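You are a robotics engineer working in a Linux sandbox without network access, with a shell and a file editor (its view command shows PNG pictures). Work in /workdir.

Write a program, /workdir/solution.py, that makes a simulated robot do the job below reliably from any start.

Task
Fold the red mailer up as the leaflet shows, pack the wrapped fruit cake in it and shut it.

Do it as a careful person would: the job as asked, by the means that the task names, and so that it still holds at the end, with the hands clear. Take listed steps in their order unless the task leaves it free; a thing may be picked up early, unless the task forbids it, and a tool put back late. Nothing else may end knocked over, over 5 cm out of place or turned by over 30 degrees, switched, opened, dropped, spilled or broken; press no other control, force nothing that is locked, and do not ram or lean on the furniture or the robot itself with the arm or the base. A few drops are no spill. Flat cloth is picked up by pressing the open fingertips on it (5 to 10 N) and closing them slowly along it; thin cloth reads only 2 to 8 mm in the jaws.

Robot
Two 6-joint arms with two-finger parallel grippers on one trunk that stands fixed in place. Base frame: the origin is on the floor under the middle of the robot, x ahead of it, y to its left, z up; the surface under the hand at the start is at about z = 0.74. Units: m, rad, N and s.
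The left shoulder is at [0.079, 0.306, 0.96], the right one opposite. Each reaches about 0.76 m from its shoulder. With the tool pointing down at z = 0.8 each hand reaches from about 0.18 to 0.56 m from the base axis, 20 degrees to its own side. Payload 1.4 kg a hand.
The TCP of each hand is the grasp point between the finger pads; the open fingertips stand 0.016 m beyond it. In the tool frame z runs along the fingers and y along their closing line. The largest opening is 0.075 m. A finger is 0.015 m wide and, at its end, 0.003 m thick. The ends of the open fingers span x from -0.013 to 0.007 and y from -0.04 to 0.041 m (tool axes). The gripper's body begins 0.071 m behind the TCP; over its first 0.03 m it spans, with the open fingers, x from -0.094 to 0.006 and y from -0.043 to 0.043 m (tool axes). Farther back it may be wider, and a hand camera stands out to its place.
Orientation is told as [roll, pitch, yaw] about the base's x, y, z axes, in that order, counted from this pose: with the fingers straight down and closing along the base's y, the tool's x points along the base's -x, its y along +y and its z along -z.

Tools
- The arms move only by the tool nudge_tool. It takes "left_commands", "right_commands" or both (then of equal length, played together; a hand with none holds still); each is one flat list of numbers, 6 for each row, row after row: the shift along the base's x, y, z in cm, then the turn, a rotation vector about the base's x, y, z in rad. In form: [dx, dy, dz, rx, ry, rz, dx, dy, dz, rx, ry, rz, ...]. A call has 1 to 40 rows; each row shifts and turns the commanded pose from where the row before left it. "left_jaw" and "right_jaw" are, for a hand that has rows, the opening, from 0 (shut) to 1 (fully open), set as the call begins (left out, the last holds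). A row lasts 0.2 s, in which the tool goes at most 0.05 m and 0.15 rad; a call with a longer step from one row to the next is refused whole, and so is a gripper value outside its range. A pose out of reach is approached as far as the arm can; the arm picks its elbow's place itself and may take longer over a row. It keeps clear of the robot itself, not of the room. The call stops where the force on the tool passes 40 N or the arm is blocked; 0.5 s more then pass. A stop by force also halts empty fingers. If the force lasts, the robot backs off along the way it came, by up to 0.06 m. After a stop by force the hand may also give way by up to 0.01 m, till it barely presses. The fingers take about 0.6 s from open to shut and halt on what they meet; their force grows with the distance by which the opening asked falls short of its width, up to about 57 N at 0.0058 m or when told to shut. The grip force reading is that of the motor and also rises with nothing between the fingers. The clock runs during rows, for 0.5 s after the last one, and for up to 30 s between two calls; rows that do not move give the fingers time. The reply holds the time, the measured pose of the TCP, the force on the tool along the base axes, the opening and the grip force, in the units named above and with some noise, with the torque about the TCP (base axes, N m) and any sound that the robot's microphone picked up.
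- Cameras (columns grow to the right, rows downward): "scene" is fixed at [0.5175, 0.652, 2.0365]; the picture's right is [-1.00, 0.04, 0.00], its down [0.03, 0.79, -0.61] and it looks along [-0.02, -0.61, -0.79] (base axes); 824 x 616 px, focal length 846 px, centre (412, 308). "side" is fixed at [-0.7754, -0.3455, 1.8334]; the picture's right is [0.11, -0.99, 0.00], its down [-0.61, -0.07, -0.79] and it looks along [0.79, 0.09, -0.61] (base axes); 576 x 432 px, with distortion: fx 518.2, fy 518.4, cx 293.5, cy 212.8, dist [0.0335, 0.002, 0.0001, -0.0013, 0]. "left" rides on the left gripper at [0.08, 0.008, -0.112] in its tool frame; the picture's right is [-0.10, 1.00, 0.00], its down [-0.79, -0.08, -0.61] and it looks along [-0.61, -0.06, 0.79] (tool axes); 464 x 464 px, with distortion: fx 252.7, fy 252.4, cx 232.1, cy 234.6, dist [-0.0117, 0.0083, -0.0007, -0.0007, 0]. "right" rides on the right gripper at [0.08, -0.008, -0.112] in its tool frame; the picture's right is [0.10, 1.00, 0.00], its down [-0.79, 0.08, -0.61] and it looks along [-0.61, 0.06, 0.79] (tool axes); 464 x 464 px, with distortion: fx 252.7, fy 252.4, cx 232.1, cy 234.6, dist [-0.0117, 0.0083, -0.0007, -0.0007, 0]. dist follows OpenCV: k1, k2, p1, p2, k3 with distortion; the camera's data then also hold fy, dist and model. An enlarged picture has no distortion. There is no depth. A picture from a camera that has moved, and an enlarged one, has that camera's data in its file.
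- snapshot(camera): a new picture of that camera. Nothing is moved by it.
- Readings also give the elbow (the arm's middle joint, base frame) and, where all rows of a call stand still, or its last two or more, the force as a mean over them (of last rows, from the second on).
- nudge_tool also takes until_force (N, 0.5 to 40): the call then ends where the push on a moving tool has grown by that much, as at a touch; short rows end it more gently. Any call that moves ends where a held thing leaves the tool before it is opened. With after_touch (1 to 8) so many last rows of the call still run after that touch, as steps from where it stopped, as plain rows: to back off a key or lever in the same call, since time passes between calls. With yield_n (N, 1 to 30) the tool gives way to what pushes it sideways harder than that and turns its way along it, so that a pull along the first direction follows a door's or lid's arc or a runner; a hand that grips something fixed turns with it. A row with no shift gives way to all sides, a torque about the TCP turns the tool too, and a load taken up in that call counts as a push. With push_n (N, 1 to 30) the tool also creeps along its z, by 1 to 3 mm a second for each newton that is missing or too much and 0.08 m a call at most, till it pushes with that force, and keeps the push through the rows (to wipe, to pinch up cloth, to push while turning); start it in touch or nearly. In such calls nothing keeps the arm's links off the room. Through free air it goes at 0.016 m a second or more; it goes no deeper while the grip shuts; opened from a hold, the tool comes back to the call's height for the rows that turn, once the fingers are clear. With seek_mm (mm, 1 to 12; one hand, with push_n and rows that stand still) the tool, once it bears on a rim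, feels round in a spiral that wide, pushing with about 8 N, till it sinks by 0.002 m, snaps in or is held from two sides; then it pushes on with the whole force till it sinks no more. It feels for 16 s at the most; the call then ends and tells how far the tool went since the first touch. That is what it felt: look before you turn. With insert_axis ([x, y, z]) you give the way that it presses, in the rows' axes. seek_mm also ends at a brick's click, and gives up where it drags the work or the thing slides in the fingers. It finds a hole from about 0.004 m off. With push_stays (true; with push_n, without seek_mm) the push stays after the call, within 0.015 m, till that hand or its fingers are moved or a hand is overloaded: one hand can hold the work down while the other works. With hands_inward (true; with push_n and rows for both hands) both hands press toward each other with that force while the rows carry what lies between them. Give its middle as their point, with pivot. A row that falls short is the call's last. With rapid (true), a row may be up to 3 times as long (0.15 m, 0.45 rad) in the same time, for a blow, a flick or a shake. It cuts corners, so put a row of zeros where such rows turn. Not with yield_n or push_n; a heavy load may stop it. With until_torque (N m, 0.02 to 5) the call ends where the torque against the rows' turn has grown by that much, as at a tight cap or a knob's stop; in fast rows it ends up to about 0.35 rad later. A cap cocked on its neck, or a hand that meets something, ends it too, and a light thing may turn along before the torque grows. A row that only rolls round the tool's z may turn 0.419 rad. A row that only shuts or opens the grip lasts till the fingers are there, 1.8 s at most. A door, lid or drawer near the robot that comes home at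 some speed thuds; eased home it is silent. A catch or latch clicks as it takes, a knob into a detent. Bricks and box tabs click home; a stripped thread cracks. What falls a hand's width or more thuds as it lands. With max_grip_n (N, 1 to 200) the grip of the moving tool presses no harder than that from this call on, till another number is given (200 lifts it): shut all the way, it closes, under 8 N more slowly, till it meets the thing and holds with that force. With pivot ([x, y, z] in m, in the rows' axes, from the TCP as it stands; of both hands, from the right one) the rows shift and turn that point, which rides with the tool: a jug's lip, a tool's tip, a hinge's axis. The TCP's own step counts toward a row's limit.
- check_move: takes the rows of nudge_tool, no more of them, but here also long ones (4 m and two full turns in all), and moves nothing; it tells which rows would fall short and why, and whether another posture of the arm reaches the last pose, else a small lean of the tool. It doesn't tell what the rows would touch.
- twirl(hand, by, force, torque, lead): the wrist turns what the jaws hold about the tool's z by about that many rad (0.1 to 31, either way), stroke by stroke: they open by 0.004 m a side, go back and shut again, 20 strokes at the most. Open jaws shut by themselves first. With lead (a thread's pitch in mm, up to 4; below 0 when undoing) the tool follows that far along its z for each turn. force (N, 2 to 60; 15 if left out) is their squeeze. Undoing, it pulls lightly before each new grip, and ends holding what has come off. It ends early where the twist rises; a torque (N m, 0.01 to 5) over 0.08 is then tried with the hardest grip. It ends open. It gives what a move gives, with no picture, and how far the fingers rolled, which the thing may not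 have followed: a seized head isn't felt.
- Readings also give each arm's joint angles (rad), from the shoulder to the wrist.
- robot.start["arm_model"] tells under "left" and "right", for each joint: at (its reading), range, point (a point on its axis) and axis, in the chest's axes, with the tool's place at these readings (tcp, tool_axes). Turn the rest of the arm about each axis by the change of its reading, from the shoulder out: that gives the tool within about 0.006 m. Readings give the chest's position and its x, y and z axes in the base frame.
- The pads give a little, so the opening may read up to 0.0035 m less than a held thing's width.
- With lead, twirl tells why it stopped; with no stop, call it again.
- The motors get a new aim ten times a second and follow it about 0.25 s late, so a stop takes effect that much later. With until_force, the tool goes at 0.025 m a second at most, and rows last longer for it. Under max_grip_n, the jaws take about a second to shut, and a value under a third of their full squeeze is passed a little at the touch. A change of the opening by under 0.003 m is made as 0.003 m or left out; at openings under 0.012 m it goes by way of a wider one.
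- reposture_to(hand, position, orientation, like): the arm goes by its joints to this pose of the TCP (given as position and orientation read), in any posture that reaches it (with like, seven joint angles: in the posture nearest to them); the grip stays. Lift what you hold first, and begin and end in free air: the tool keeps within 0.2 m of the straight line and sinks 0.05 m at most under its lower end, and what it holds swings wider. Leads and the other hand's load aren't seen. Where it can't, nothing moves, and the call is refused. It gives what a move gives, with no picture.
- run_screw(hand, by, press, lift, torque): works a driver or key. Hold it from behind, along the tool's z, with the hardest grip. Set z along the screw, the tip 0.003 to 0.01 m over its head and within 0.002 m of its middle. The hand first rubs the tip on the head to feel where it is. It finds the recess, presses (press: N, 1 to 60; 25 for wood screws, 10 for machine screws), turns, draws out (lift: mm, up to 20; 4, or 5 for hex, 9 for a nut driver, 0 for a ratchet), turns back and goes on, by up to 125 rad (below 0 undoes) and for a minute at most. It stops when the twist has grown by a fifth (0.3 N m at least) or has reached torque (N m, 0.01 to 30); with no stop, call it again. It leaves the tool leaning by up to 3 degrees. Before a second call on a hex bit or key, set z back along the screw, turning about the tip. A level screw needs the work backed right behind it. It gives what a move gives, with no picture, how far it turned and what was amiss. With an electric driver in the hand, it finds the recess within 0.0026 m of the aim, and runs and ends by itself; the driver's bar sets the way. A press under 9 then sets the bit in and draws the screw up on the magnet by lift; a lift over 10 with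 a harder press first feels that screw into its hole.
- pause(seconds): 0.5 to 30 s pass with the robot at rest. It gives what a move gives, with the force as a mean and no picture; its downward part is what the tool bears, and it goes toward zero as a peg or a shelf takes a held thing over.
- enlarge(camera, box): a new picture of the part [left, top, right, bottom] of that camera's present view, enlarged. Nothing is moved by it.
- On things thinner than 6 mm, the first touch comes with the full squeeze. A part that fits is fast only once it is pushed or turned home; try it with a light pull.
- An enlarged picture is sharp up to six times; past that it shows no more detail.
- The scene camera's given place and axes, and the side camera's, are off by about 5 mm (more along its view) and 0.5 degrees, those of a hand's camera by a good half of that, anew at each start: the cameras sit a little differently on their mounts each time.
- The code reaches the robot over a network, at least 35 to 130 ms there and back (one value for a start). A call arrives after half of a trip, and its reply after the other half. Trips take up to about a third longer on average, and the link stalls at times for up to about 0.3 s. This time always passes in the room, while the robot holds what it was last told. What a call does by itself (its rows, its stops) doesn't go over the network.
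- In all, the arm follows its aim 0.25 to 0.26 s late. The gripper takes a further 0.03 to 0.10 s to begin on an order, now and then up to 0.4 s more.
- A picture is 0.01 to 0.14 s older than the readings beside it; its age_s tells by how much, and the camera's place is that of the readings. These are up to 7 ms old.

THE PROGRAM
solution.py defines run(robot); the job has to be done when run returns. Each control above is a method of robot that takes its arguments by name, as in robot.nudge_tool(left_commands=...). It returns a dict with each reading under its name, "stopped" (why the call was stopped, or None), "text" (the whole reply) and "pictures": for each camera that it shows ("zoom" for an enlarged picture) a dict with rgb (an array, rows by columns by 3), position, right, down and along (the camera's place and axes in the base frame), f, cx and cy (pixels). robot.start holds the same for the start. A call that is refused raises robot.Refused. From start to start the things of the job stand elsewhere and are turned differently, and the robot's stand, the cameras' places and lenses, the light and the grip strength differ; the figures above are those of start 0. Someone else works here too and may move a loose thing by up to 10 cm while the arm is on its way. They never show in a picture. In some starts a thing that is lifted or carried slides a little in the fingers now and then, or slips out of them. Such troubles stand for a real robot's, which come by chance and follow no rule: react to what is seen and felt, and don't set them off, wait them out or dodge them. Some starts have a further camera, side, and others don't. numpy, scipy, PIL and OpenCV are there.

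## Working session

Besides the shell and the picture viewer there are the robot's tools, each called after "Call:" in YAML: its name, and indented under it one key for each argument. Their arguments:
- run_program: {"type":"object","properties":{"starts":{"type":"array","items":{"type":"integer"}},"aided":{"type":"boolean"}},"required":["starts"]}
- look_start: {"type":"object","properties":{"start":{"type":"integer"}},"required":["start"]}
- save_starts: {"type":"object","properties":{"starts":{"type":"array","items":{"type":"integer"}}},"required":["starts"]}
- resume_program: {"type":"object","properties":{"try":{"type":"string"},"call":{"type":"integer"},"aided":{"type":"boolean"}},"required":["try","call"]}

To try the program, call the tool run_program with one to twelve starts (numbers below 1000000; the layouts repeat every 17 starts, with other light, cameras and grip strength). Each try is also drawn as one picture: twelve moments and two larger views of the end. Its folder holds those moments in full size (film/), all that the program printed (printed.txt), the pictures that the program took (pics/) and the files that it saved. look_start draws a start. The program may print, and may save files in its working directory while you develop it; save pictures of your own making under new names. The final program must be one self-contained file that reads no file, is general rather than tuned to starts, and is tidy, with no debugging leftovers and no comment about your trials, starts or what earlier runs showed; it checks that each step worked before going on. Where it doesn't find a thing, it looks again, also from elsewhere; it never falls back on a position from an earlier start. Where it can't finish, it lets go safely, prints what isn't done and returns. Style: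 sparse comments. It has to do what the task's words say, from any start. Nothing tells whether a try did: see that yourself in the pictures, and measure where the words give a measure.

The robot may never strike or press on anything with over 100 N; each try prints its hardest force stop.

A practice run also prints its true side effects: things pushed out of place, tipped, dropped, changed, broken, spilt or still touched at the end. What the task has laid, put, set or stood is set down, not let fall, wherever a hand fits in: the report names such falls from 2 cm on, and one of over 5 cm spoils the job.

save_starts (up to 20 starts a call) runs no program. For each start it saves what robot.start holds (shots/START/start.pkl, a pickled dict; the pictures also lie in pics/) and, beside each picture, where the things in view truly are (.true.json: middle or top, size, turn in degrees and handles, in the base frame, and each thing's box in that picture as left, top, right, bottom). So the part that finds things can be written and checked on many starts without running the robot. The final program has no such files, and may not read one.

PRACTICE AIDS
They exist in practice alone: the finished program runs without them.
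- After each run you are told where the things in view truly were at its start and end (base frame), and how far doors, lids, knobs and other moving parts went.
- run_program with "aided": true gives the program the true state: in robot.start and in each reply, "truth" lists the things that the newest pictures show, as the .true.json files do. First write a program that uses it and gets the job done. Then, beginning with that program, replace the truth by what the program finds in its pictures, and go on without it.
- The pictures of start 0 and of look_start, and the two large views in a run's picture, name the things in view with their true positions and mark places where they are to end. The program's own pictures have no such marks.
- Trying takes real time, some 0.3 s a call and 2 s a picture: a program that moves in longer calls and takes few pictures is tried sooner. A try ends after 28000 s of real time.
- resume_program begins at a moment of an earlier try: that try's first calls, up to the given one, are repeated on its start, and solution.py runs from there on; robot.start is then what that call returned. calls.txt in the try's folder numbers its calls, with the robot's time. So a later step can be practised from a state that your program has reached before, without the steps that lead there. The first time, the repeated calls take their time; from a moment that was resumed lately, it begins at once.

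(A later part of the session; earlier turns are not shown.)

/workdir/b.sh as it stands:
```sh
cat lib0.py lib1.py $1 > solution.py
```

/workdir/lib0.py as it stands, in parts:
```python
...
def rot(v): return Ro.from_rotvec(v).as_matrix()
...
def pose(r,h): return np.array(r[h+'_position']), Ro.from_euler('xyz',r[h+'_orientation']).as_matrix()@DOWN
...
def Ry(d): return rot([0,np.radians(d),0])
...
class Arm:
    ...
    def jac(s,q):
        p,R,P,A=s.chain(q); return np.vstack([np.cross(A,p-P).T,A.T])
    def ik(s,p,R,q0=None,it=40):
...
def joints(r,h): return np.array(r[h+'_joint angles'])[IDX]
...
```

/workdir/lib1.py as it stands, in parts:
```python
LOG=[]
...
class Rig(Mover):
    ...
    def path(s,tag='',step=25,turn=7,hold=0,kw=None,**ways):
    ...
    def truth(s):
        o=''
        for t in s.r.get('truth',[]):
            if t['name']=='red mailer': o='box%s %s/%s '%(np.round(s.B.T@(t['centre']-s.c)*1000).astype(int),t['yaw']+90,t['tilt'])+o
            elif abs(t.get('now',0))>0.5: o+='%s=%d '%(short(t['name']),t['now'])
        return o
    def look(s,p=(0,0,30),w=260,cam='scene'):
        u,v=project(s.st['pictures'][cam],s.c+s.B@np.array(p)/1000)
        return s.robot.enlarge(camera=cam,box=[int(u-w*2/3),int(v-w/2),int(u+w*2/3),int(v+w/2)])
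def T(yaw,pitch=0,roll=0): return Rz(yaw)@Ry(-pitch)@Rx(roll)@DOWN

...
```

Call:
run_program:
  starts: [2]
  aided: true

```text
start 2: the program ran to its end; ended at 71 s after 27 calls; force stops 0; side effects: cake box is still touched; picture: runs/013_start2/film.png
truly, at the start (base frame, m): red mailer middle [0.37, -0.065, 0.741], turned -117.0 degrees; wrapped fruit cake middle [0.632, 0.167, 0.759], turned 20.0 degrees; red mailer inside top [0.374, -0.066, 0.743], turned -117.0 degrees; red mailer left front ear middle [0.35, 0.095, 0.741], turned to -0.0 degrees (shut 90.0, open 0.0); red mailer right outer wall middle [0.306, -0.189, 0.741], turned to 0.0 degrees (shut 90.0, open 0.0); red mailer right front ear middle [0.228, -0.14, 0.741], turned to -0.0 degrees (shut 90.0, open 0.0); red mailer right wall top middle [0.29, -0.22, 0.741], turned to 0.0 degrees (shut 90.0, open 0.0); red mailer front wall middle [0.288, -0.022, 0.741], turned to 0.0 degrees (shut 90.0, open 0.0); red mailer right inner wall middle [0.275, -0.25, 0.741], turned to 0.0 degrees (shut 90.0, open 0.0); red mailer right back ear middle [0.391, -0.224, 0.741], turned to 0.0 degrees (shut 90.0, open 0.0); red mailer left outer wall middle [0.435, 0.06, 0.741], turned to 0.0 degrees (shut 90.0, open 0.0); red mailer left wall top middle [0.451, 0.091, 0.741], turned to 0.0 degrees (shut 90.0, open 0.0); red mailer back wall middle [0.453, -0.107, 0.741], turned to -0.0 degrees (shut 90.0, open 0.0); red mailer left inner wall middle [0.466, 0.121, 0.741], turned to 0.0 degrees (shut 90.0, open 0.0); red mailer right lid wing middle [0.48, -0.256, 0.741], turned to 0.0 degrees (shut 90.0, open 0.0); red mailer lid middle [0.534, -0.149, 0.741], turned to -0.0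 degrees (shut 90.0, open 0.0)
truly, at the end (base frame, m): red mailer middle [0.377, -0.063, 0.741], turned -119.0 degrees; wrapped fruit cake middle [0.632, 0.167, 0.759], turned 20.0 degrees; red mailer inside top [0.38, -0.065, 0.743], turned -119.0 degrees; red mailer right outer wall middle [0.308, -0.185, 0.742], turned to 0.1 degrees (shut 90.0, open 0.0); red mailer right back ear middle [0.392, -0.223, 0.742], turned to 0.0 degrees (shut 90.0, open 0.0); red mailer front wall middle [0.296, -0.017, 0.742], turned to 1.1 degrees (shut 90.0, open 0.0); red mailer left front ear middle [0.362, 0.098, 0.742], turned to -0.0 degrees (shut 90.0, open 0.0); red mailer right wall top middle [0.291, -0.215, 0.742], turned to -0.0 degrees (shut 90.0, open 0.0); red mailer back wall middle [0.458, -0.108, 0.741], turned to 0.0 degrees (shut 90.0, open 0.0); red mailer right inner wall middle [0.274, -0.245, 0.742], turned to -0.0 degrees (shut 90.0, open 0.0); red mailer right front ear middle [0.232, -0.133, 0.742], turned to 0.0 degrees (shut 90.0, open 0.0); red mailer left outer wall middle [0.445, 0.059, 0.742], turned to 0.1 degrees (shut 90.0, open 0.0); red mailer right lid wing middle [0.48, -0.259, 0.742], turned to 0.0 degrees (shut 90.0, open 0.0); red mailer left wall top middle [0.462, 0.09, 0.742], turned to -0.0 degrees (shut 90.0, open 0.0); red mailer lid middle [0.538, -0.153, 0.742], turned to -0.0 degrees (shut 90.0, open 0.0); red mailer left inner wall middle [0.479, 0.12, 0.742], turned to -0.0 degrees (shut 90.0, open 0.0)
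truly, parts that move: red mailer left front ear turns from 90 (shut) to 0 (open) degrees: -0 at the start, -0 to -0 on the way, -0 at the end; red mailer right outer wall turns from 90 (shut) to 0 (open) degrees: 0 at the start, 0 to 0.1 on the way, 0.1 at the end; red mailer right front ear turns from 90 (shut) to 0 (open) degrees: -0 at the start, -0 to -0 on the way, 0 at the end; red mailer right wall top turns from 90 (shut) to 0 (open) degrees: 0 at the start, 0 to 0 on the way, -0 at the end; red mailer front wall turns from 90 (shut) to 0 (open) degrees: 0 at the start, 0 to 1.1 on the way, 1.1 at the end; red mailer right inner wall turns from 90 (shut) to 0 (open) degrees: 0 at the start, 0 to 0 on the way, -0 at the end; red mailer right back ear turns from 90 (shut) to 0 (open) degrees: 0 at the start, 0 to 0 on the way, 0 at the end; red mailer left outer wall turns from 90 (shut) to 0 (open) degrees: 0 at the start, 0 to 0.1 on the way, 0.1 at the end
hold r tip[-1.3 -70.2 16.6] err[-1.3 -0.2 2.6] F[0.8 0.1 1.1]  box[0 0 1] -27.0/0 
hold r tip[-2.7 -70.8 3.9] err[-2.7 -0.8 5.9] F[-1.7 -10.2 31.4]  box[0 1 1] -27.0/0 
in l tip[-123.7 57.2 -0.6] err[-26.7 2.2 -1.9] F[-9.5 -3.2 13.4]  box[0 1 1] -27.0/0 
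up10 l tip[-99.8 55.3 9.3] err[-3.9 0.3 -3.2] F[-0.1 -0.2 -0.9]  box[5 4 1] -29.0/0 fW=1 
up20 l tip[-94.8 53.8 20.2] err[-1.4 -1.2 -3.0] F[0.2 -0.0 -0.9]  box[5 4 1] -29.0/0 fW=1 
up30 l tip[-90.1 54.8 31.7] err[-1.0 -0.2 -1.6] F[-0.0 -0.1 -0.7]  box[5 4 1] -29.0/0 fW=1 
up45 l tip[-79.4 53.6 45.2] err[0.1 -1.4 -1.4] F[-1.0 0.4 0.0]  box[5 4 1] -29.0/0 fW=1 
up60 l tip[-66.9 54.3 56.4] err[-0.1 -0.7 -0.7] F[-0.9 0.2 -0.1]  box[5 4 1] -29.0/0 fW=1 
back l tip[-135.8 54.9 43.5] err[-0.8 -0.1 -1.5] F[0.8 -0.4 -0.4]  box[5 4 1] -29.0/0 fW=1 
hold r tip[33.3 -86.0 3.6] err[-1.7 -1.0 5.6] F[-2.1 -9.3 28.4]  box[5 4 1] -29.0/0 fW=1 
x-65 l tip[-64.6 70.8 44.8] err[0.4 0.8 -0.2] F[-1.1 0.3 0.2]  box[5 4 1] -29.0/0 fW=1 
back l tip[-125.6 72.6 18.4] err[-0.6 2.6 -1.6] F[0.8 -0.4 -0.5]  box[5 4 1] -29.0/0 fW=1 
x-45 l tip[-44.8 71.5 45.2] err[0.2 1.5 0.2] F[-1.3 0.6 0.1]  box[5 4 1] -29.0/0 fW=1 
back l tip[-125.2 71.5 17.7] err[-0.2 1.5 -2.3] F[0.9 -0.4 -1.0]  box[5 4 1] -29.0/0 fW=1 
x-25 l tip[-24.9 69.9 44.9] err[0.1 -0.1 -0.1] F[-1.8 0.7 0.3]  box[4 5 1] -29.0/0 fW=1 
back l tip[-125.0 71.1 19.9] err[-0.0 1.1 -0.1] F[1.2 -0.5 -0.5]  box[4 5 1] -29.0/0 fW=1 
x-5 l tip[-4.6 69.3 35.8] err[0.4 -0.7 0.8] F[-1.6 0.4 0.4]  box[5 5 1] -29.0/0 fW=1 
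back l tip[-123.8 71.9 19.6] err[1.2 1.9 -0.4] F[1.1 -0.5 -0.4]  box[5 5 1] -29.0/0 fW=1 
wait l tip[-123.9 71.9 19.7] err[1.1 1.9 -0.3] F[0.7 -0.2 -0.4]  box[5 5 1] -29.0/0 fW=1
```

```bash
cd /workdir; cat > e4.py <<'E'
def ang(M,n):
    return [t['now'] for t in M.r['truth'] if t['name']=='red mailer '+n][0]
def boxp(M):
    return M.B.T@([t['centre'] for t in M.r['truth'] if t['name']=='red mailer'][0]-M.c)*1000
def run(robot):
    M=Rig(robot,[0.37,-0.065],-27)
    M.path(right=[((25,-70,60),T(90,30))],left=[((-135,55,160),T(-90,0))],kw=dict(left_jaw=0,right_jaw=0))
    M.path(right=[((0,-70,14),None)])
    M.path('hold',right=[((0,-70,-1),None)],step=1,hold=2)
    for name,tilt,jaw in (('closed',0,0),('closed',-10,0),('closed',-22,0),('open',-6,1),('open',-18,1),('open',-35,1)):
        R=Ry(tilt)@T(-90,0); off=np.zeros(3) if not jaw else Ry(tilt)@[40.5,0,0]
        x=-124+boxp(M)[0]-3
        P=lambda x,z:np.array([x,55,z])+off
        tip=lambda:M.tip('left')[0]-off
        M.path(left=[(P(x-6,30),R)],kw=dict(left_jaw=jaw))
        M.path(left=[(P(x-6,8),R)])
        M.path(left=[(P(x-6,-3),R)],step=1,hold=1); z0=tip()[2]; f0=M.r['left_ft_force'][2]
        zc=z0+1.0; o='%s %d z0 %.1f F %.1f|'%(name,tilt,z0,f0)
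        for d in (4,12,20,28):
            M.path(left=[(P(x+d,zc),R)],step=3,hold=1); F=M.B.T@M.r['left_ft_force']
            o+=' %.1f,%.1f F%.0f,%.0f;'%(tip()[0]-x,tip()[2]-z0,F[0],F[2])
            zc+=np.clip((F[2]-1)/3,-0.5,2)
        o+='| up'
        for k in (2,4,7,12,20):
            M.path(left=[(P(x+28,zc+k),R)],step=1,hold=1); F=M.B.T@M.r['left_ft_force']
            o+=' %.1f,%.1f F%.0f,%.0f a%.1f;'%(tip()[0]-x,tip()[2]-z0,F[0],F[2],ang(M,'front wall'))
        M.path(left=[(P(x-20,zc+20),R)]); print(o,'rest',M.truth())
E
sh b.sh e4.py
```

```text
(no output)
```

Call:
run_program:
  starts: [2]
  aided: true

```text
start 2: the program ran to its end; ended at 140 s after 81 calls; force stops 3, the hardest at 43 N; side effects: none; picture: runs/014_start2/film.png
truly, at the start (base frame, m): red mailer middle [0.37, -0.065, 0.741], turned -117.0 degrees; wrapped fruit cake middle [0.632, 0.167, 0.759], turned 20.0 degrees; red mailer inside top [0.374, -0.066, 0.743], turned -117.0 degrees; red mailer left front ear middle [0.35, 0.095, 0.741], turned to -0.0 degrees (shut 90.0, open 0.0); red mailer right outer wall middle [0.306, -0.189, 0.741], turned to 0.0 degrees (shut 90.0, open 0.0); red mailer right front ear middle [0.228, -0.14, 0.741], turned to -0.0 degrees (shut 90.0, open 0.0); red mailer right wall top middle [0.29, -0.22, 0.741], turned to 0.0 degrees (shut 90.0, open 0.0); red mailer front wall middle [0.288, -0.022, 0.741], turned to 0.0 degrees (shut 90.0, open 0.0); red mailer right inner wall middle [0.275, -0.25, 0.741], turned to 0.0 degrees (shut 90.0, open 0.0); red mailer right back ear middle [0.391, -0.224, 0.741], turned to 0.0 degrees (shut 90.0, open 0.0); red mailer left outer wall middle [0.435, 0.06, 0.741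], turned to 0.0 degrees (shut 90.0, open 0.0); red mailer left wall top middle [0.451, 0.091, 0.741], turned to 0.0 degrees (shut 90.0, open 0.0); red mailer back wall middle [0.453, -0.107, 0.741], turned to -0.0 degrees (shut 90.0, open 0.0); red mailer left inner wall middle [0.466, 0.121, 0.741], turned to 0.0 degrees (shut 90.0, open 0.0); red mailer right lid wing middle [0.48, -0.256, 0.741], turned to 0.0 degrees (shut 90.0, open 0.0); red mailer lid middle [0.534, -0.149, 0.741], turned to -0.0 degrees (shut 90.0, open 0.0)
truly, at the end (base frame, m): red mailer middle [0.393, -0.065, 0.742], turned -126.0 degrees; wrapped fruit cake middle [0.632, 0.167, 0.759], turned 20.0 degrees; red mailer inside top [0.397, -0.067, 0.743], turned -126.0 degrees; red mailer right outer wall middle [0.311, -0.178, 0.742], turned to 0.0 degrees (shut 90.0, open 0.0); red mailer front wall middle [0.318, -0.01, 0.742], turned to 0.3 degrees (shut 90.0, open 0.0); red mailer right wall top middle [0.29, -0.206, 0.742], turned to 0.0 degrees (shut 90.0, open 0.0); red mailer right front ear middle [0.241, -0.118, 0.742], turned to 0.0 degrees (shut 90.0, open 0.0); red mailer right back ear middle [0.389, -0.226, 0.742], turned to 0.1 degrees (shut 90.0, open 0.0); red mailer back wall middle [0.469, -0.12, 0.742], turned to -0.0 degrees (shut 90.0, open 0.0); red mailer left front ear middle [0.398, 0.096, 0.742], turned to 0.0 degrees (shut 90.0, open 0.0); red mailer right inner wall middle [0.27, -0.234, 0.742], turned to 0.0 degrees (shut 90.0, open 0.0); red mailer left outer wall middle [0.476, 0.048, 0.742], turned to 0.0 degrees (shut 90.0, open 0.0); red mailer right lid wing middle [0.472, -0.272, 0.742], turned to 0.0 degrees (shut 90.0, open 0.0); red mailer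 lid middle [0.542, -0.174, 0.742], turned to -0.0 degrees (shut 90.0, open 0.0); red mailer left wall top middle [0.497, 0.076, 0.742], turned to -0.0 degrees (shut 90.0, open 0.0); red mailer left back ear middle [0.546, -0.012, 0.742], turned to 0.0 degrees (shut 90.0, open 0.0)
truly, parts that move: red mailer left front ear turns from 90 (shut) to 0 (open) degrees: -0 at the start, -0 to -0 on the way, 0 at the end; red mailer right outer wall turns from 90 (shut) to 0 (open) degrees: 0 at the start, 0 to 0 on the way, 0 at the end; red mailer right front ear turns from 90 (shut) to 0 (open) degrees: -0 at the start, -0 to -0 on the way, 0 at the end; red mailer right wall top turns from 90 (shut) to 0 (open) degrees: 0 at the start, 0 to 0 on the way, 0 at the end; red mailer front wall turns from 90 (shut) to 0 (open) degrees: 0 at the start, 0 to 3.6 on the way, 0.3 at the end; red mailer right inner wall turns from 90 (shut) to 0 (open) degrees: 0 at the start, 0 to 0 on the way, 0 at the end; red mailer right back ear turns from 90 (shut) to 0 (open) degrees: 0 at the start, 0 to 0.1 on the way, 0.1 at the end; red mailer left outer wall turns from 90 (shut) to 0 (open) degrees: 0 at the start, 0 to 0.2 on the way, 0 at the end
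hold r tip[-1.5 -70.5 3.5] err[-1.5 -0.5 4.5] F[-2.5 -10.4 30.1]  box[0 1 1] -27.0/0 
closed 0 z0 -0.6 F 7.1| 1.3,1.7 F-2,1; 1.9,1.6 F-3,1; 4.3,2.2 F-5,1; 7.5,2.8 F-5,2;| up 8.3,3.2 F-4,1 a0.0; 24.0,4.7 F-1,-0 a0.0; 26.1,7.4 F-0,-1 a0.0; 27.8,12.6 F0,-1 a0.0; 27.6,19.5 F0,-0 a0.0; rest box[5 4 1] -29.0/0 
closed -10 z0 -0.2 F 6.3| -3.1,0.3 F-3,2; 3.8,1.0 F-4,1; 5.9,0.8 F-4,0; 8.1,0.1 F-6,4;| up 9.0,1.5 F-2,0 a0.2; 9.5,2.9 F-2,-1 a1.6; 10.3,5.5 F-3,-2 a3.6; 26.2,13.4 F-1,-1 a0.9; 27.5,20.9 F0,-1 a0.9; rest box[9 6 1] -31.0/0 fW=0 
closed -22 z0 -0.2 F 12.8| -4.9,0.4 F-9,11; -4.5,0.2 F-12,16; -4.2,0.0 F-13,18; -3.7,-0.1 F-15,17;| up 26.5,10.5 F-1,-0 a0.5; 27.2,12.8 F-0,-0 a0.5; 28.4,15.5 F1,-1 a0.5; 28.1,20.5 F-0,-1 a0.5; 29.0,27.7 F1,-1 a0.5; rest box[11  7  1] -32.0/0 
open -6 z0 0.0 F 5.0| 3.5,2.0 F-1,-0; 4.4,0.5 F-3,0; 5.9,0.1 F-4,1; 11.4,0.2 F-4,-1;| up 11.3,0.4 F-2,0 a0.1; 14.8,1.9 F-1,2 a0.0; 23.4,4.8 F0,-2 a0.0; 23.2,7.0 F1,-2 a0.0; 22.2,11.4 F0,-2 a0.0; rest box[16  9  1] -35.0/0 
open -18 z0 -1.7 F 20.7| -5.5,-0.7 F-7,19; -4.7,-1.8 F-7,17; -3.5,-2.5 F-8,14; -2.2,-3.2 F-7,7;| up 10.8,0.6 F-2,-0 a0.1; 11.2,1.4 F-2,-1 a0.7; 16.2,5.8 F-1,-2 a0.9; 15.9,9.5 F-2,-3 a0.9; 14.9,18.0 F-3,-3 a0.9; rest box[20 10  1] -36.0/0 fW=0 
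 l tip[-80.3 55.9 22.1] err[0.0 0.0 0.0] F[-3.3 -1.7 9.1] stopped in row 5 (left hand): the force on the tool passed i box[19 11  1] -36.0/0 fW=0 
 l tip[-78.9 55.9 19.4] err[0.0 0.0 0.0] F[-3.7 -2.4 10.3] stopped in row 3 (left hand): the force on the tool passed i box[19 11  1] -36.0/0 fW=0 
 l tip[-77.8 55.9 18.4] err[0.0 0.0 0.0] F[-1.9 -2.2 7.1] stopped in row 13 (left hand): the force on the tool passed  box[19 11  1] -36.0/0 fW=0 
open -35 z0 -1.7 F 28.8| -6.1,0.6 F-3,9; -4.0,-1.7 F-20,30; -4.6,-2.1 F-4,10; -3.6,-3.2 F-2,7;| up 26.4,10.7 F-1,0 a0.3; 26.0,11.9 F-1,-1 a0.3; 25.6,13.4 F1,-1 a0.3; 26.5,19.7 F-1,-0 a0.3; 28.1,27.6 F-0,-0 a0.3; rest box[20 10  2] -36.0/0
```

```bash
cd /workdir; python3 -c "
from lib0 import *
L=pickle.load(open('runs/014_start2/log.pkl','rb'))
for i,(c,r,h) in enumerate(L[:30]):
    b=[t for t in r['truth'] if t['name']=='red mailer'][0]
    print(i,r['t'],r['right_position'],r['right_ft_force'],r['left_ft_force'],b['centre'],b['yaw'])
" | awk 'NR>2 && NR<19'
```

```text
2 9.6 [0.3296, -0.1268, 0.7617] [-5.0, -7.2, 28.8] [0.8, -1.2, -1.0] [0.371, -0.064, 0.741] -117.0
3 11.4 [0.3297, -0.1267, 0.7618] [-7.0, -7.1, 30.2] [0.2, 0.1, 0.4] [0.371, -0.064, 0.741] -117.0
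4 12.3 [0.3297, -0.1267, 0.7618] [-6.2, -6.9, 29.7] [-0.2, -0.3, 0.3] [0.371, -0.064, 0.741] -117.0
5 15.3 [0.3299, -0.1266, 0.7619] [-6.5, -7.8, 28.4] [-2.1, 0.6, 7.1] [0.371, -0.064, 0.741] -117.0
6 16.9 [0.3299, -0.1265, 0.7619] [-6.2, -7.1, 29.1] [-1.5, 0.4, 0.9] [0.371, -0.064, 0.741] -117.0
7 18.3 [0.33, -0.1264, 0.762] [-6.1, -7.7, 29.3] [-2.7, 0.4, 1.2] [0.371, -0.064, 0.741] -117.0
8 19.7 [0.331, -0.1259, 0.7623] [-6.0, -7.3, 28.3] [-4.3, 1.8, 1.0] [0.372, -0.064, 0.741] -118.0
9 21.1 [0.332, -0.1251, 0.7625] [-4.2, -6.4, 25.8] [-3.5, 3.7, 1.7] [0.375, -0.064, 0.741] -119.0
10 22.5 [0.3322, -0.125, 0.7625] [-4.9, -5.9, 26.0] [-3.5, 2.0, 0.8] [0.375, -0.064, 0.741] -119.0
11 23.7 [0.3325, -0.1247, 0.7626] [-4.8, -6.0, 25.5] [-0.4, 0.5, -0.5] [0.376, -0.064, 0.741] -119.0
12 25.1 [0.3325, -0.1247, 0.7626] [-5.4, -6.0, 25.9] [-0.4, -0.2, -1.0] [0.376, -0.064, 0.741] -119.0
13 26.9 [0.3326, -0.1248, 0.7625] [-4.7, -6.5, 24.5] [0.2, 0.1, -1.0] [0.376, -0.064, 0.741] -119.0
14 29.4 [0.3326, -0.1247, 0.7625] [-4.2, -5.0, 25.0] [-0.1, -0.2, -0.1] [0.376, -0.064, 0.741] -119.0
15 30.4 [0.3326, -0.1247, 0.7625] [-4.9, -7.3, 26.0] [1.1, -1.3, -0.5] [0.376, -0.064, 0.741] -119.0
16 31.4 [0.3327, -0.1246, 0.7625] [-5.0, -5.2, 24.7] [0.9, -0.9, -0.6] [0.376, -0.064, 0.741] -119.0
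17 32.2 [0.3327, -0.1246, 0.7625] [-4.8, -5.9, 24.4] [-0.3, -0.3, 0.5] [0.376, -0.064, 0.741] -119.0
```

```bash
cd /workdir; cat > e5.py <<'E'
def ang(M,n):
    return [t['now'] for t in M.r['truth'] if t['name']=='red mailer '+n][0]
def run(robot):
    M=Rig(robot,[0.37,-0.065],-27); rng=np.random.default_rng(0)
    M.path(right=[((-170,-150,160),T(90,0))],left=[((150,200,160),T(-20,20))],kw=dict(left_jaw=0,right_jaw=0))
    for h,p,R in (('left',(150,200),T(-20,20)),('right',(-160,-190),T(90,0))):
        M.path(**{h:[((*p,14),R)]}); M.path(**{h:[((*p,-2),R)]},step=1,hold=2)
        for i in range(14):
            M.path(**{h:[((*(p+rng.uniform(-8,8,2)),rng.uniform(-5,-1)),rot(rng.uniform(-.04,.04,3))@R)]},step=3,hold=2)
        M.path(**{h:[((*p,150),R)]})
    pickle.dump(LOG,open('log1.pkl','wb'))
    M.path(right=[((-100,-250,200),T(60,0))])
    h='left'; y=30
    def PB(xa,za,w,tilt):
        R=Ry(tilt)@T(-90,0); return (np.array([xa,y,za])+Ry(tilt)@[-w/2-1.5,0,0],R)
    M.path(left=[PB(-53,40,75,-2)],kw=dict(left_jaw=1))
    M.path(left=[PB(-53,12,75,-2)])
    M.path('down',left=[PB(-53,-2,75,-2)],step=1,hold=2)
    M.path('shut',left=[PB(-53,-2,69,-2)],hold=8,kw=dict(left_jaw=0,max_grip_n=8)); print(M.r['left_opening'],M.r['left_grasp_force'])
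    M.look((-80,30,10),130)
    for t in (2,6,10,15,20,30):
        M.path('t%d'%t,left=[PB(-53,-3,M.r['left_opening']*1000,t)],turn=1,hold=2); print(M.r['left_opening'],M.r['left_grasp_force'],M.r['left_torque'])
    M.look((-80,30,10),130)
    M.path('open',left=[PB(-53,-3,75,30)],hold=5,kw=dict(left_jaw=1))
    M.path('up',left=[PB(-53,60,75,30)],hold=5)
E
sh b.sh e5.py
```

```text
(no output)
```

Call:
run_program:
  starts: [2]
  aided: true

```text
start 2: the program crashed; ended at 36 s after 19 calls; force stops 0; side effects: none; picture: runs/015_start2/film.png
truly, at the start (base frame, m): red mailer middle [0.37, -0.065, 0.741], turned -117.0 degrees; wrapped fruit cake middle [0.632, 0.167, 0.759], turned 20.0 degrees; red mailer inside top [0.374, -0.066, 0.743], turned -117.0 degrees; red mailer left front ear middle [0.35, 0.095, 0.741], turned to -0.0 degrees (shut 90.0, open 0.0); red mailer right outer wall middle [0.306, -0.189, 0.741], turned to 0.0 degrees (shut 90.0, open 0.0); red mailer right front ear middle [0.228, -0.14, 0.741], turned to -0.0 degrees (shut 90.0, open 0.0); red mailer right wall top middle [0.29, -0.22, 0.741], turned to 0.0 degrees (shut 90.0, open 0.0); red mailer front wall middle [0.288, -0.022, 0.741], turned to 0.0 degrees (shut 90.0, open 0.0); red mailer right inner wall middle [0.275, -0.25, 0.741], turned to 0.0 degrees (shut 90.0, open 0.0); red mailer right back ear middle [0.391, -0.224, 0.741], turned to 0.0 degrees (shut 90.0, open 0.0); red mailer left outer wall middle [0.435, 0.06, 0.741], turned to 0.0 degrees (shut 90.0, open 0.0); red mailer left wall top middle [0.451, 0.091, 0.741], turned to 0.0 degrees (shut 90.0, open 0.0); red mailer back wall middle [0.453, -0.107, 0.741], turned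 to -0.0 degrees (shut 90.0, open 0.0); red mailer left inner wall middle [0.466, 0.121, 0.741], turned to 0.0 degrees (shut 90.0, open 0.0); red mailer right lid wing middle [0.48, -0.256, 0.741], turned to 0.0 degrees (shut 90.0, open 0.0); red mailer lid middle [0.534, -0.149, 0.741], turned to -0.0 degrees (shut 90.0, open 0.0)
truly, at the end (base frame, m): red mailer middle [0.37, -0.065, 0.741], turned -117.0 degrees; wrapped fruit cake middle [0.632, 0.167, 0.759], turned 20.0 degrees; red mailer inside top [0.374, -0.066, 0.743], turned -117.0 degrees; red mailer right front ear middle [0.228, -0.14, 0.741], turned to -0.0 degrees (shut 90.0, open 0.0); red mailer left back ear middle [0.513, 0.011, 0.741], turned to 0.0 degrees (shut 90.0, open 0.0); red mailer left inner wall middle [0.466, 0.121, 0.741], turned to 0.0 degrees (shut 90.0, open 0.0); red mailer left wall top middle [0.451, 0.091, 0.741], turned to 0.0 degrees (shut 90.0, open 0.0); red mailer left outer wall middle [0.435, 0.06, 0.741], turned to 0.0 degrees (shut 90.0, open 0.0); red mailer left lid wing middle [0.59, -0.042, 0.741], turned to 0.0 degrees (shut 90.0, open 0.0); red mailer right wall top middle [0.29, -0.22, 0.741], turned to 0.0 degrees (shut 90.0, open 0.0); red mailer right outer wall middle [0.306, -0.189, 0.741], turned to 0.0 degrees (shut 90.0, open 0.0); red mailer right inner wall middle [0.275, -0.25, 0.741], turned to 0.0 degrees (shut 90.0, open 0.0); red mailer front wall middle [0.288, -0.022, 0.741], turned to 0.0 degrees (shut 90.0, open 0.0); red mailer left front ear middle [0.35, 0.095, 0.741], turned to -0.0 degrees (shut 90.0, open 0.0); red mailer back wall middle [0.453, -0.107, 0.741], turned to -0.0 degrees (shut 90.0, open 0.0); red mailer lid middle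 [0.534, -0.149, 0.741], turned to -0.0 degrees (shut 90.0, open 0.0)
truly, parts that move: red mailer left front ear turns from 90 (shut) to 0 (open) degrees: -0 at the start, -0 to -0 on the way, -0 at the end; red mailer right outer wall turns from 90 (shut) to 0 (open) degrees: 0 at the start, 0 to 0 on the way, 0 at the end; red mailer right front ear turns from 90 (shut) to 0 (open) degrees: -0 at the start, -0 to -0 on the way, -0 at the end; red mailer right wall top turns from 90 (shut) to 0 (open) degrees: 0 at the start, 0 to 0 on the way, 0 at the end; red mailer front wall turns from 90 (shut) to 0 (open) degrees: 0 at the start, 0 to 0 on the way, 0 at the end; red mailer right inner wall turns from 90 (shut) to 0 (open) degrees: 0 at the start, 0 to 0 on the way, 0 at the end; red mailer right back ear turns from 90 (shut) to 0 (open) degrees: 0 at the start, 0 to 0 on the way, 0 at the end; red mailer left outer wall turns from 90 (shut) to 0 (open) degrees: 0 at the start, 0 to 0 on the way, 0 at the end
5  0.56  0.92  1.41 -0.41]
IK left [144. 203.  -2.] 0.0126 [ 0.42  1.39  0.47  0.96  1.42 -0.41]
IK left [145. 200.  -3.] 0.0095 [ 0.43  1.42  0.41  0.98  1.43 -0.4 ]
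IK left [146. 197.  -3.] 0.0063 [ 0.44  1.45  0.36  0.99  1.44 -0.4 ]
IK left [147. 194.  -3.] 0.0036 [ 0.45  1.51  0.25  1.03  1.46 -0.39]
IK left [148. 195.  -5.] 0.0054 [ 0.44  1.46  0.34  0.98  1.45 -0.35]
IK left [148. 198.  -4.] 0.0064 [ 0.44  1.45  0.36  0.98  1.45 -0.34]
IK left [147. 200.  -4.] 0.0074 [ 0.43  1.44  0.38  0.97  1.44 -0.34]
IK left [147. 202.  -4.] 0.0084 [ 0.42  1.44  0.39  0.97  1.43 -0.34]
IK left [146. 205.  -4.] 0.0095 [ 0.42  1.43  0.41  0.97  1.42 -0.34]
IK left [145. 207.  -4.] 0.0106 [ 0.41  1.42  0.43  0.97  1.42 -0.34]
IK left [147. 207.  -3.] 0.0124 [ 0.41  1.4   0.47  0.94  1.43 -0.34]
IK left [149. 207.  -3.] 0.014 [ 0.42  1.37  0.52  0.91  1.44 -0.34]
IK left [151. 205.  -3.] 0.0153 [ 0.42  1.35  0.57  0.88  1.45 -0.34]
IK left [153. 203.  -2.] 0.0167 [ 0.43  1.33  0.6   0.86  1.45 -0.34]
IK left [155. 201.  -2.] 0.0183 [ 0.43  1.33  0.6   0.86  1.45 -0.34]
IK left [157. 199.  -2.] 0.0195 [ 0.43  1.33  0.6   0.85  1.45 -0.34]
IK left [156. 199.  20.] 0.0209 [ 0.43  1.31  0.55  0.93  1.45 -0.35]
IK left [155. 200.  41.] 0.0223 [ 0.43  1.27  0.55  0.97  1.45 -0.35]
IK left [154. 200.  63.] 0.0244 [ 0.43  1.23  0.55  1.01  1.45 -0.35]
IK left [153. 200.  85.] 0.0273 [ 0.43  1.19  0.55  1.04  1.44 -0.36]
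IK left [152. 200. 107.] 0.0308 [ 0.43  1.15  0.55  1.08  1.44 -0.36]
IK left [151. 200. 128.] 0.0351 [ 0.43  1.12  0.55  1.12  1.44 -0.36]
IK left [150. 200. 150.] 0.0401 [ 0.43  1.08  0.55  1.15  1.44 -0.36]
CLAMP r tip[-168.3 -160.0 123.7] err[-8.3 30.0 109.7] F[-0.5 0.4 0.7] <right hand out of reach, approached as far as the arm can: row 2 (row 2: the arm would meet the robot's body; short by 0.004 m and 0.0 rad)>  box[0 0 1] -27.0/0 
Traceback (most recent call last):
  File "solution.py", line 129, in run
    M.path(**{h:[((*p,14),R)]}); M.path(**{h:[((*p,-2),R)]},step=1,hold=2)
    ~~~~~~^^^^^^^^^^^^^^^^^^^^^
  File "solution.py", line 91, in path
    if 'out of reach' in s.r['text']: s.say('CLAMP',ways); raise RuntimeError('clamp')
                                                           ^^^^^^^^^^^^^^^^^^^^^^^^^^^
RuntimeError: clamp
```

```bash
cd /workdir; cat > stiff.py <<'E'
from lib0 import *
import sys
np.set_printoptions(precision=2,suppress=True,linewidth=200)
L=pickle.load(open(sys.argv[1]+'/log1.pkl','rb')); s=pickle.load(open('shots/2/start.pkl','rb'))
for h in ('left','right'):
    A=Arm(s,h); D=[];Tq=[]
    for cmd,r,hold in L:
        if not hold or r['stopped'] or r[h+'_position'][2]>0.79: continue
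        q=joints(r,h); qc,_=A.ik(*cmd[h],q); qm,_=A.ik(*pose(r,h),q); J=A.jac(q)
        tau=-J.T@np.r_[r.get(h+'_mean force',r[h+'_ft_force']),r[h+'_torque']]
        D.append(qc-qm);Tq.append(tau)
    D=np.array(D);Tq=np.array(Tq); print(h,len(D))
    for j in range(6):
        k,b=np.polyfit(D[:,j],Tq[:,j],1); print(j,'k %.1f b %.2f res %.2f spread %.2f'%(k,b,np.std(Tq[:,j]-k*D[:,j]-b),Tq[:,j].std()))
E
python3 stiff.py $(ls -d runs/* | tail -1)
```

```text
Traceback (most recent call last):
  File "/workdir/stiff.py", line 4, in <module>
    L=pickle.load(open(sys.argv[1]+'/log1.pkl','rb')); s=pickle.load(open('shots/2/start.pkl','rb'))
                  ~~~~^^^^^^^^^^^^^^^^^^^^^^^^^^^^^^
FileNotFoundError: [Errno 2] No such file or directory: 'runs/015_start2/log1.pkl'
```

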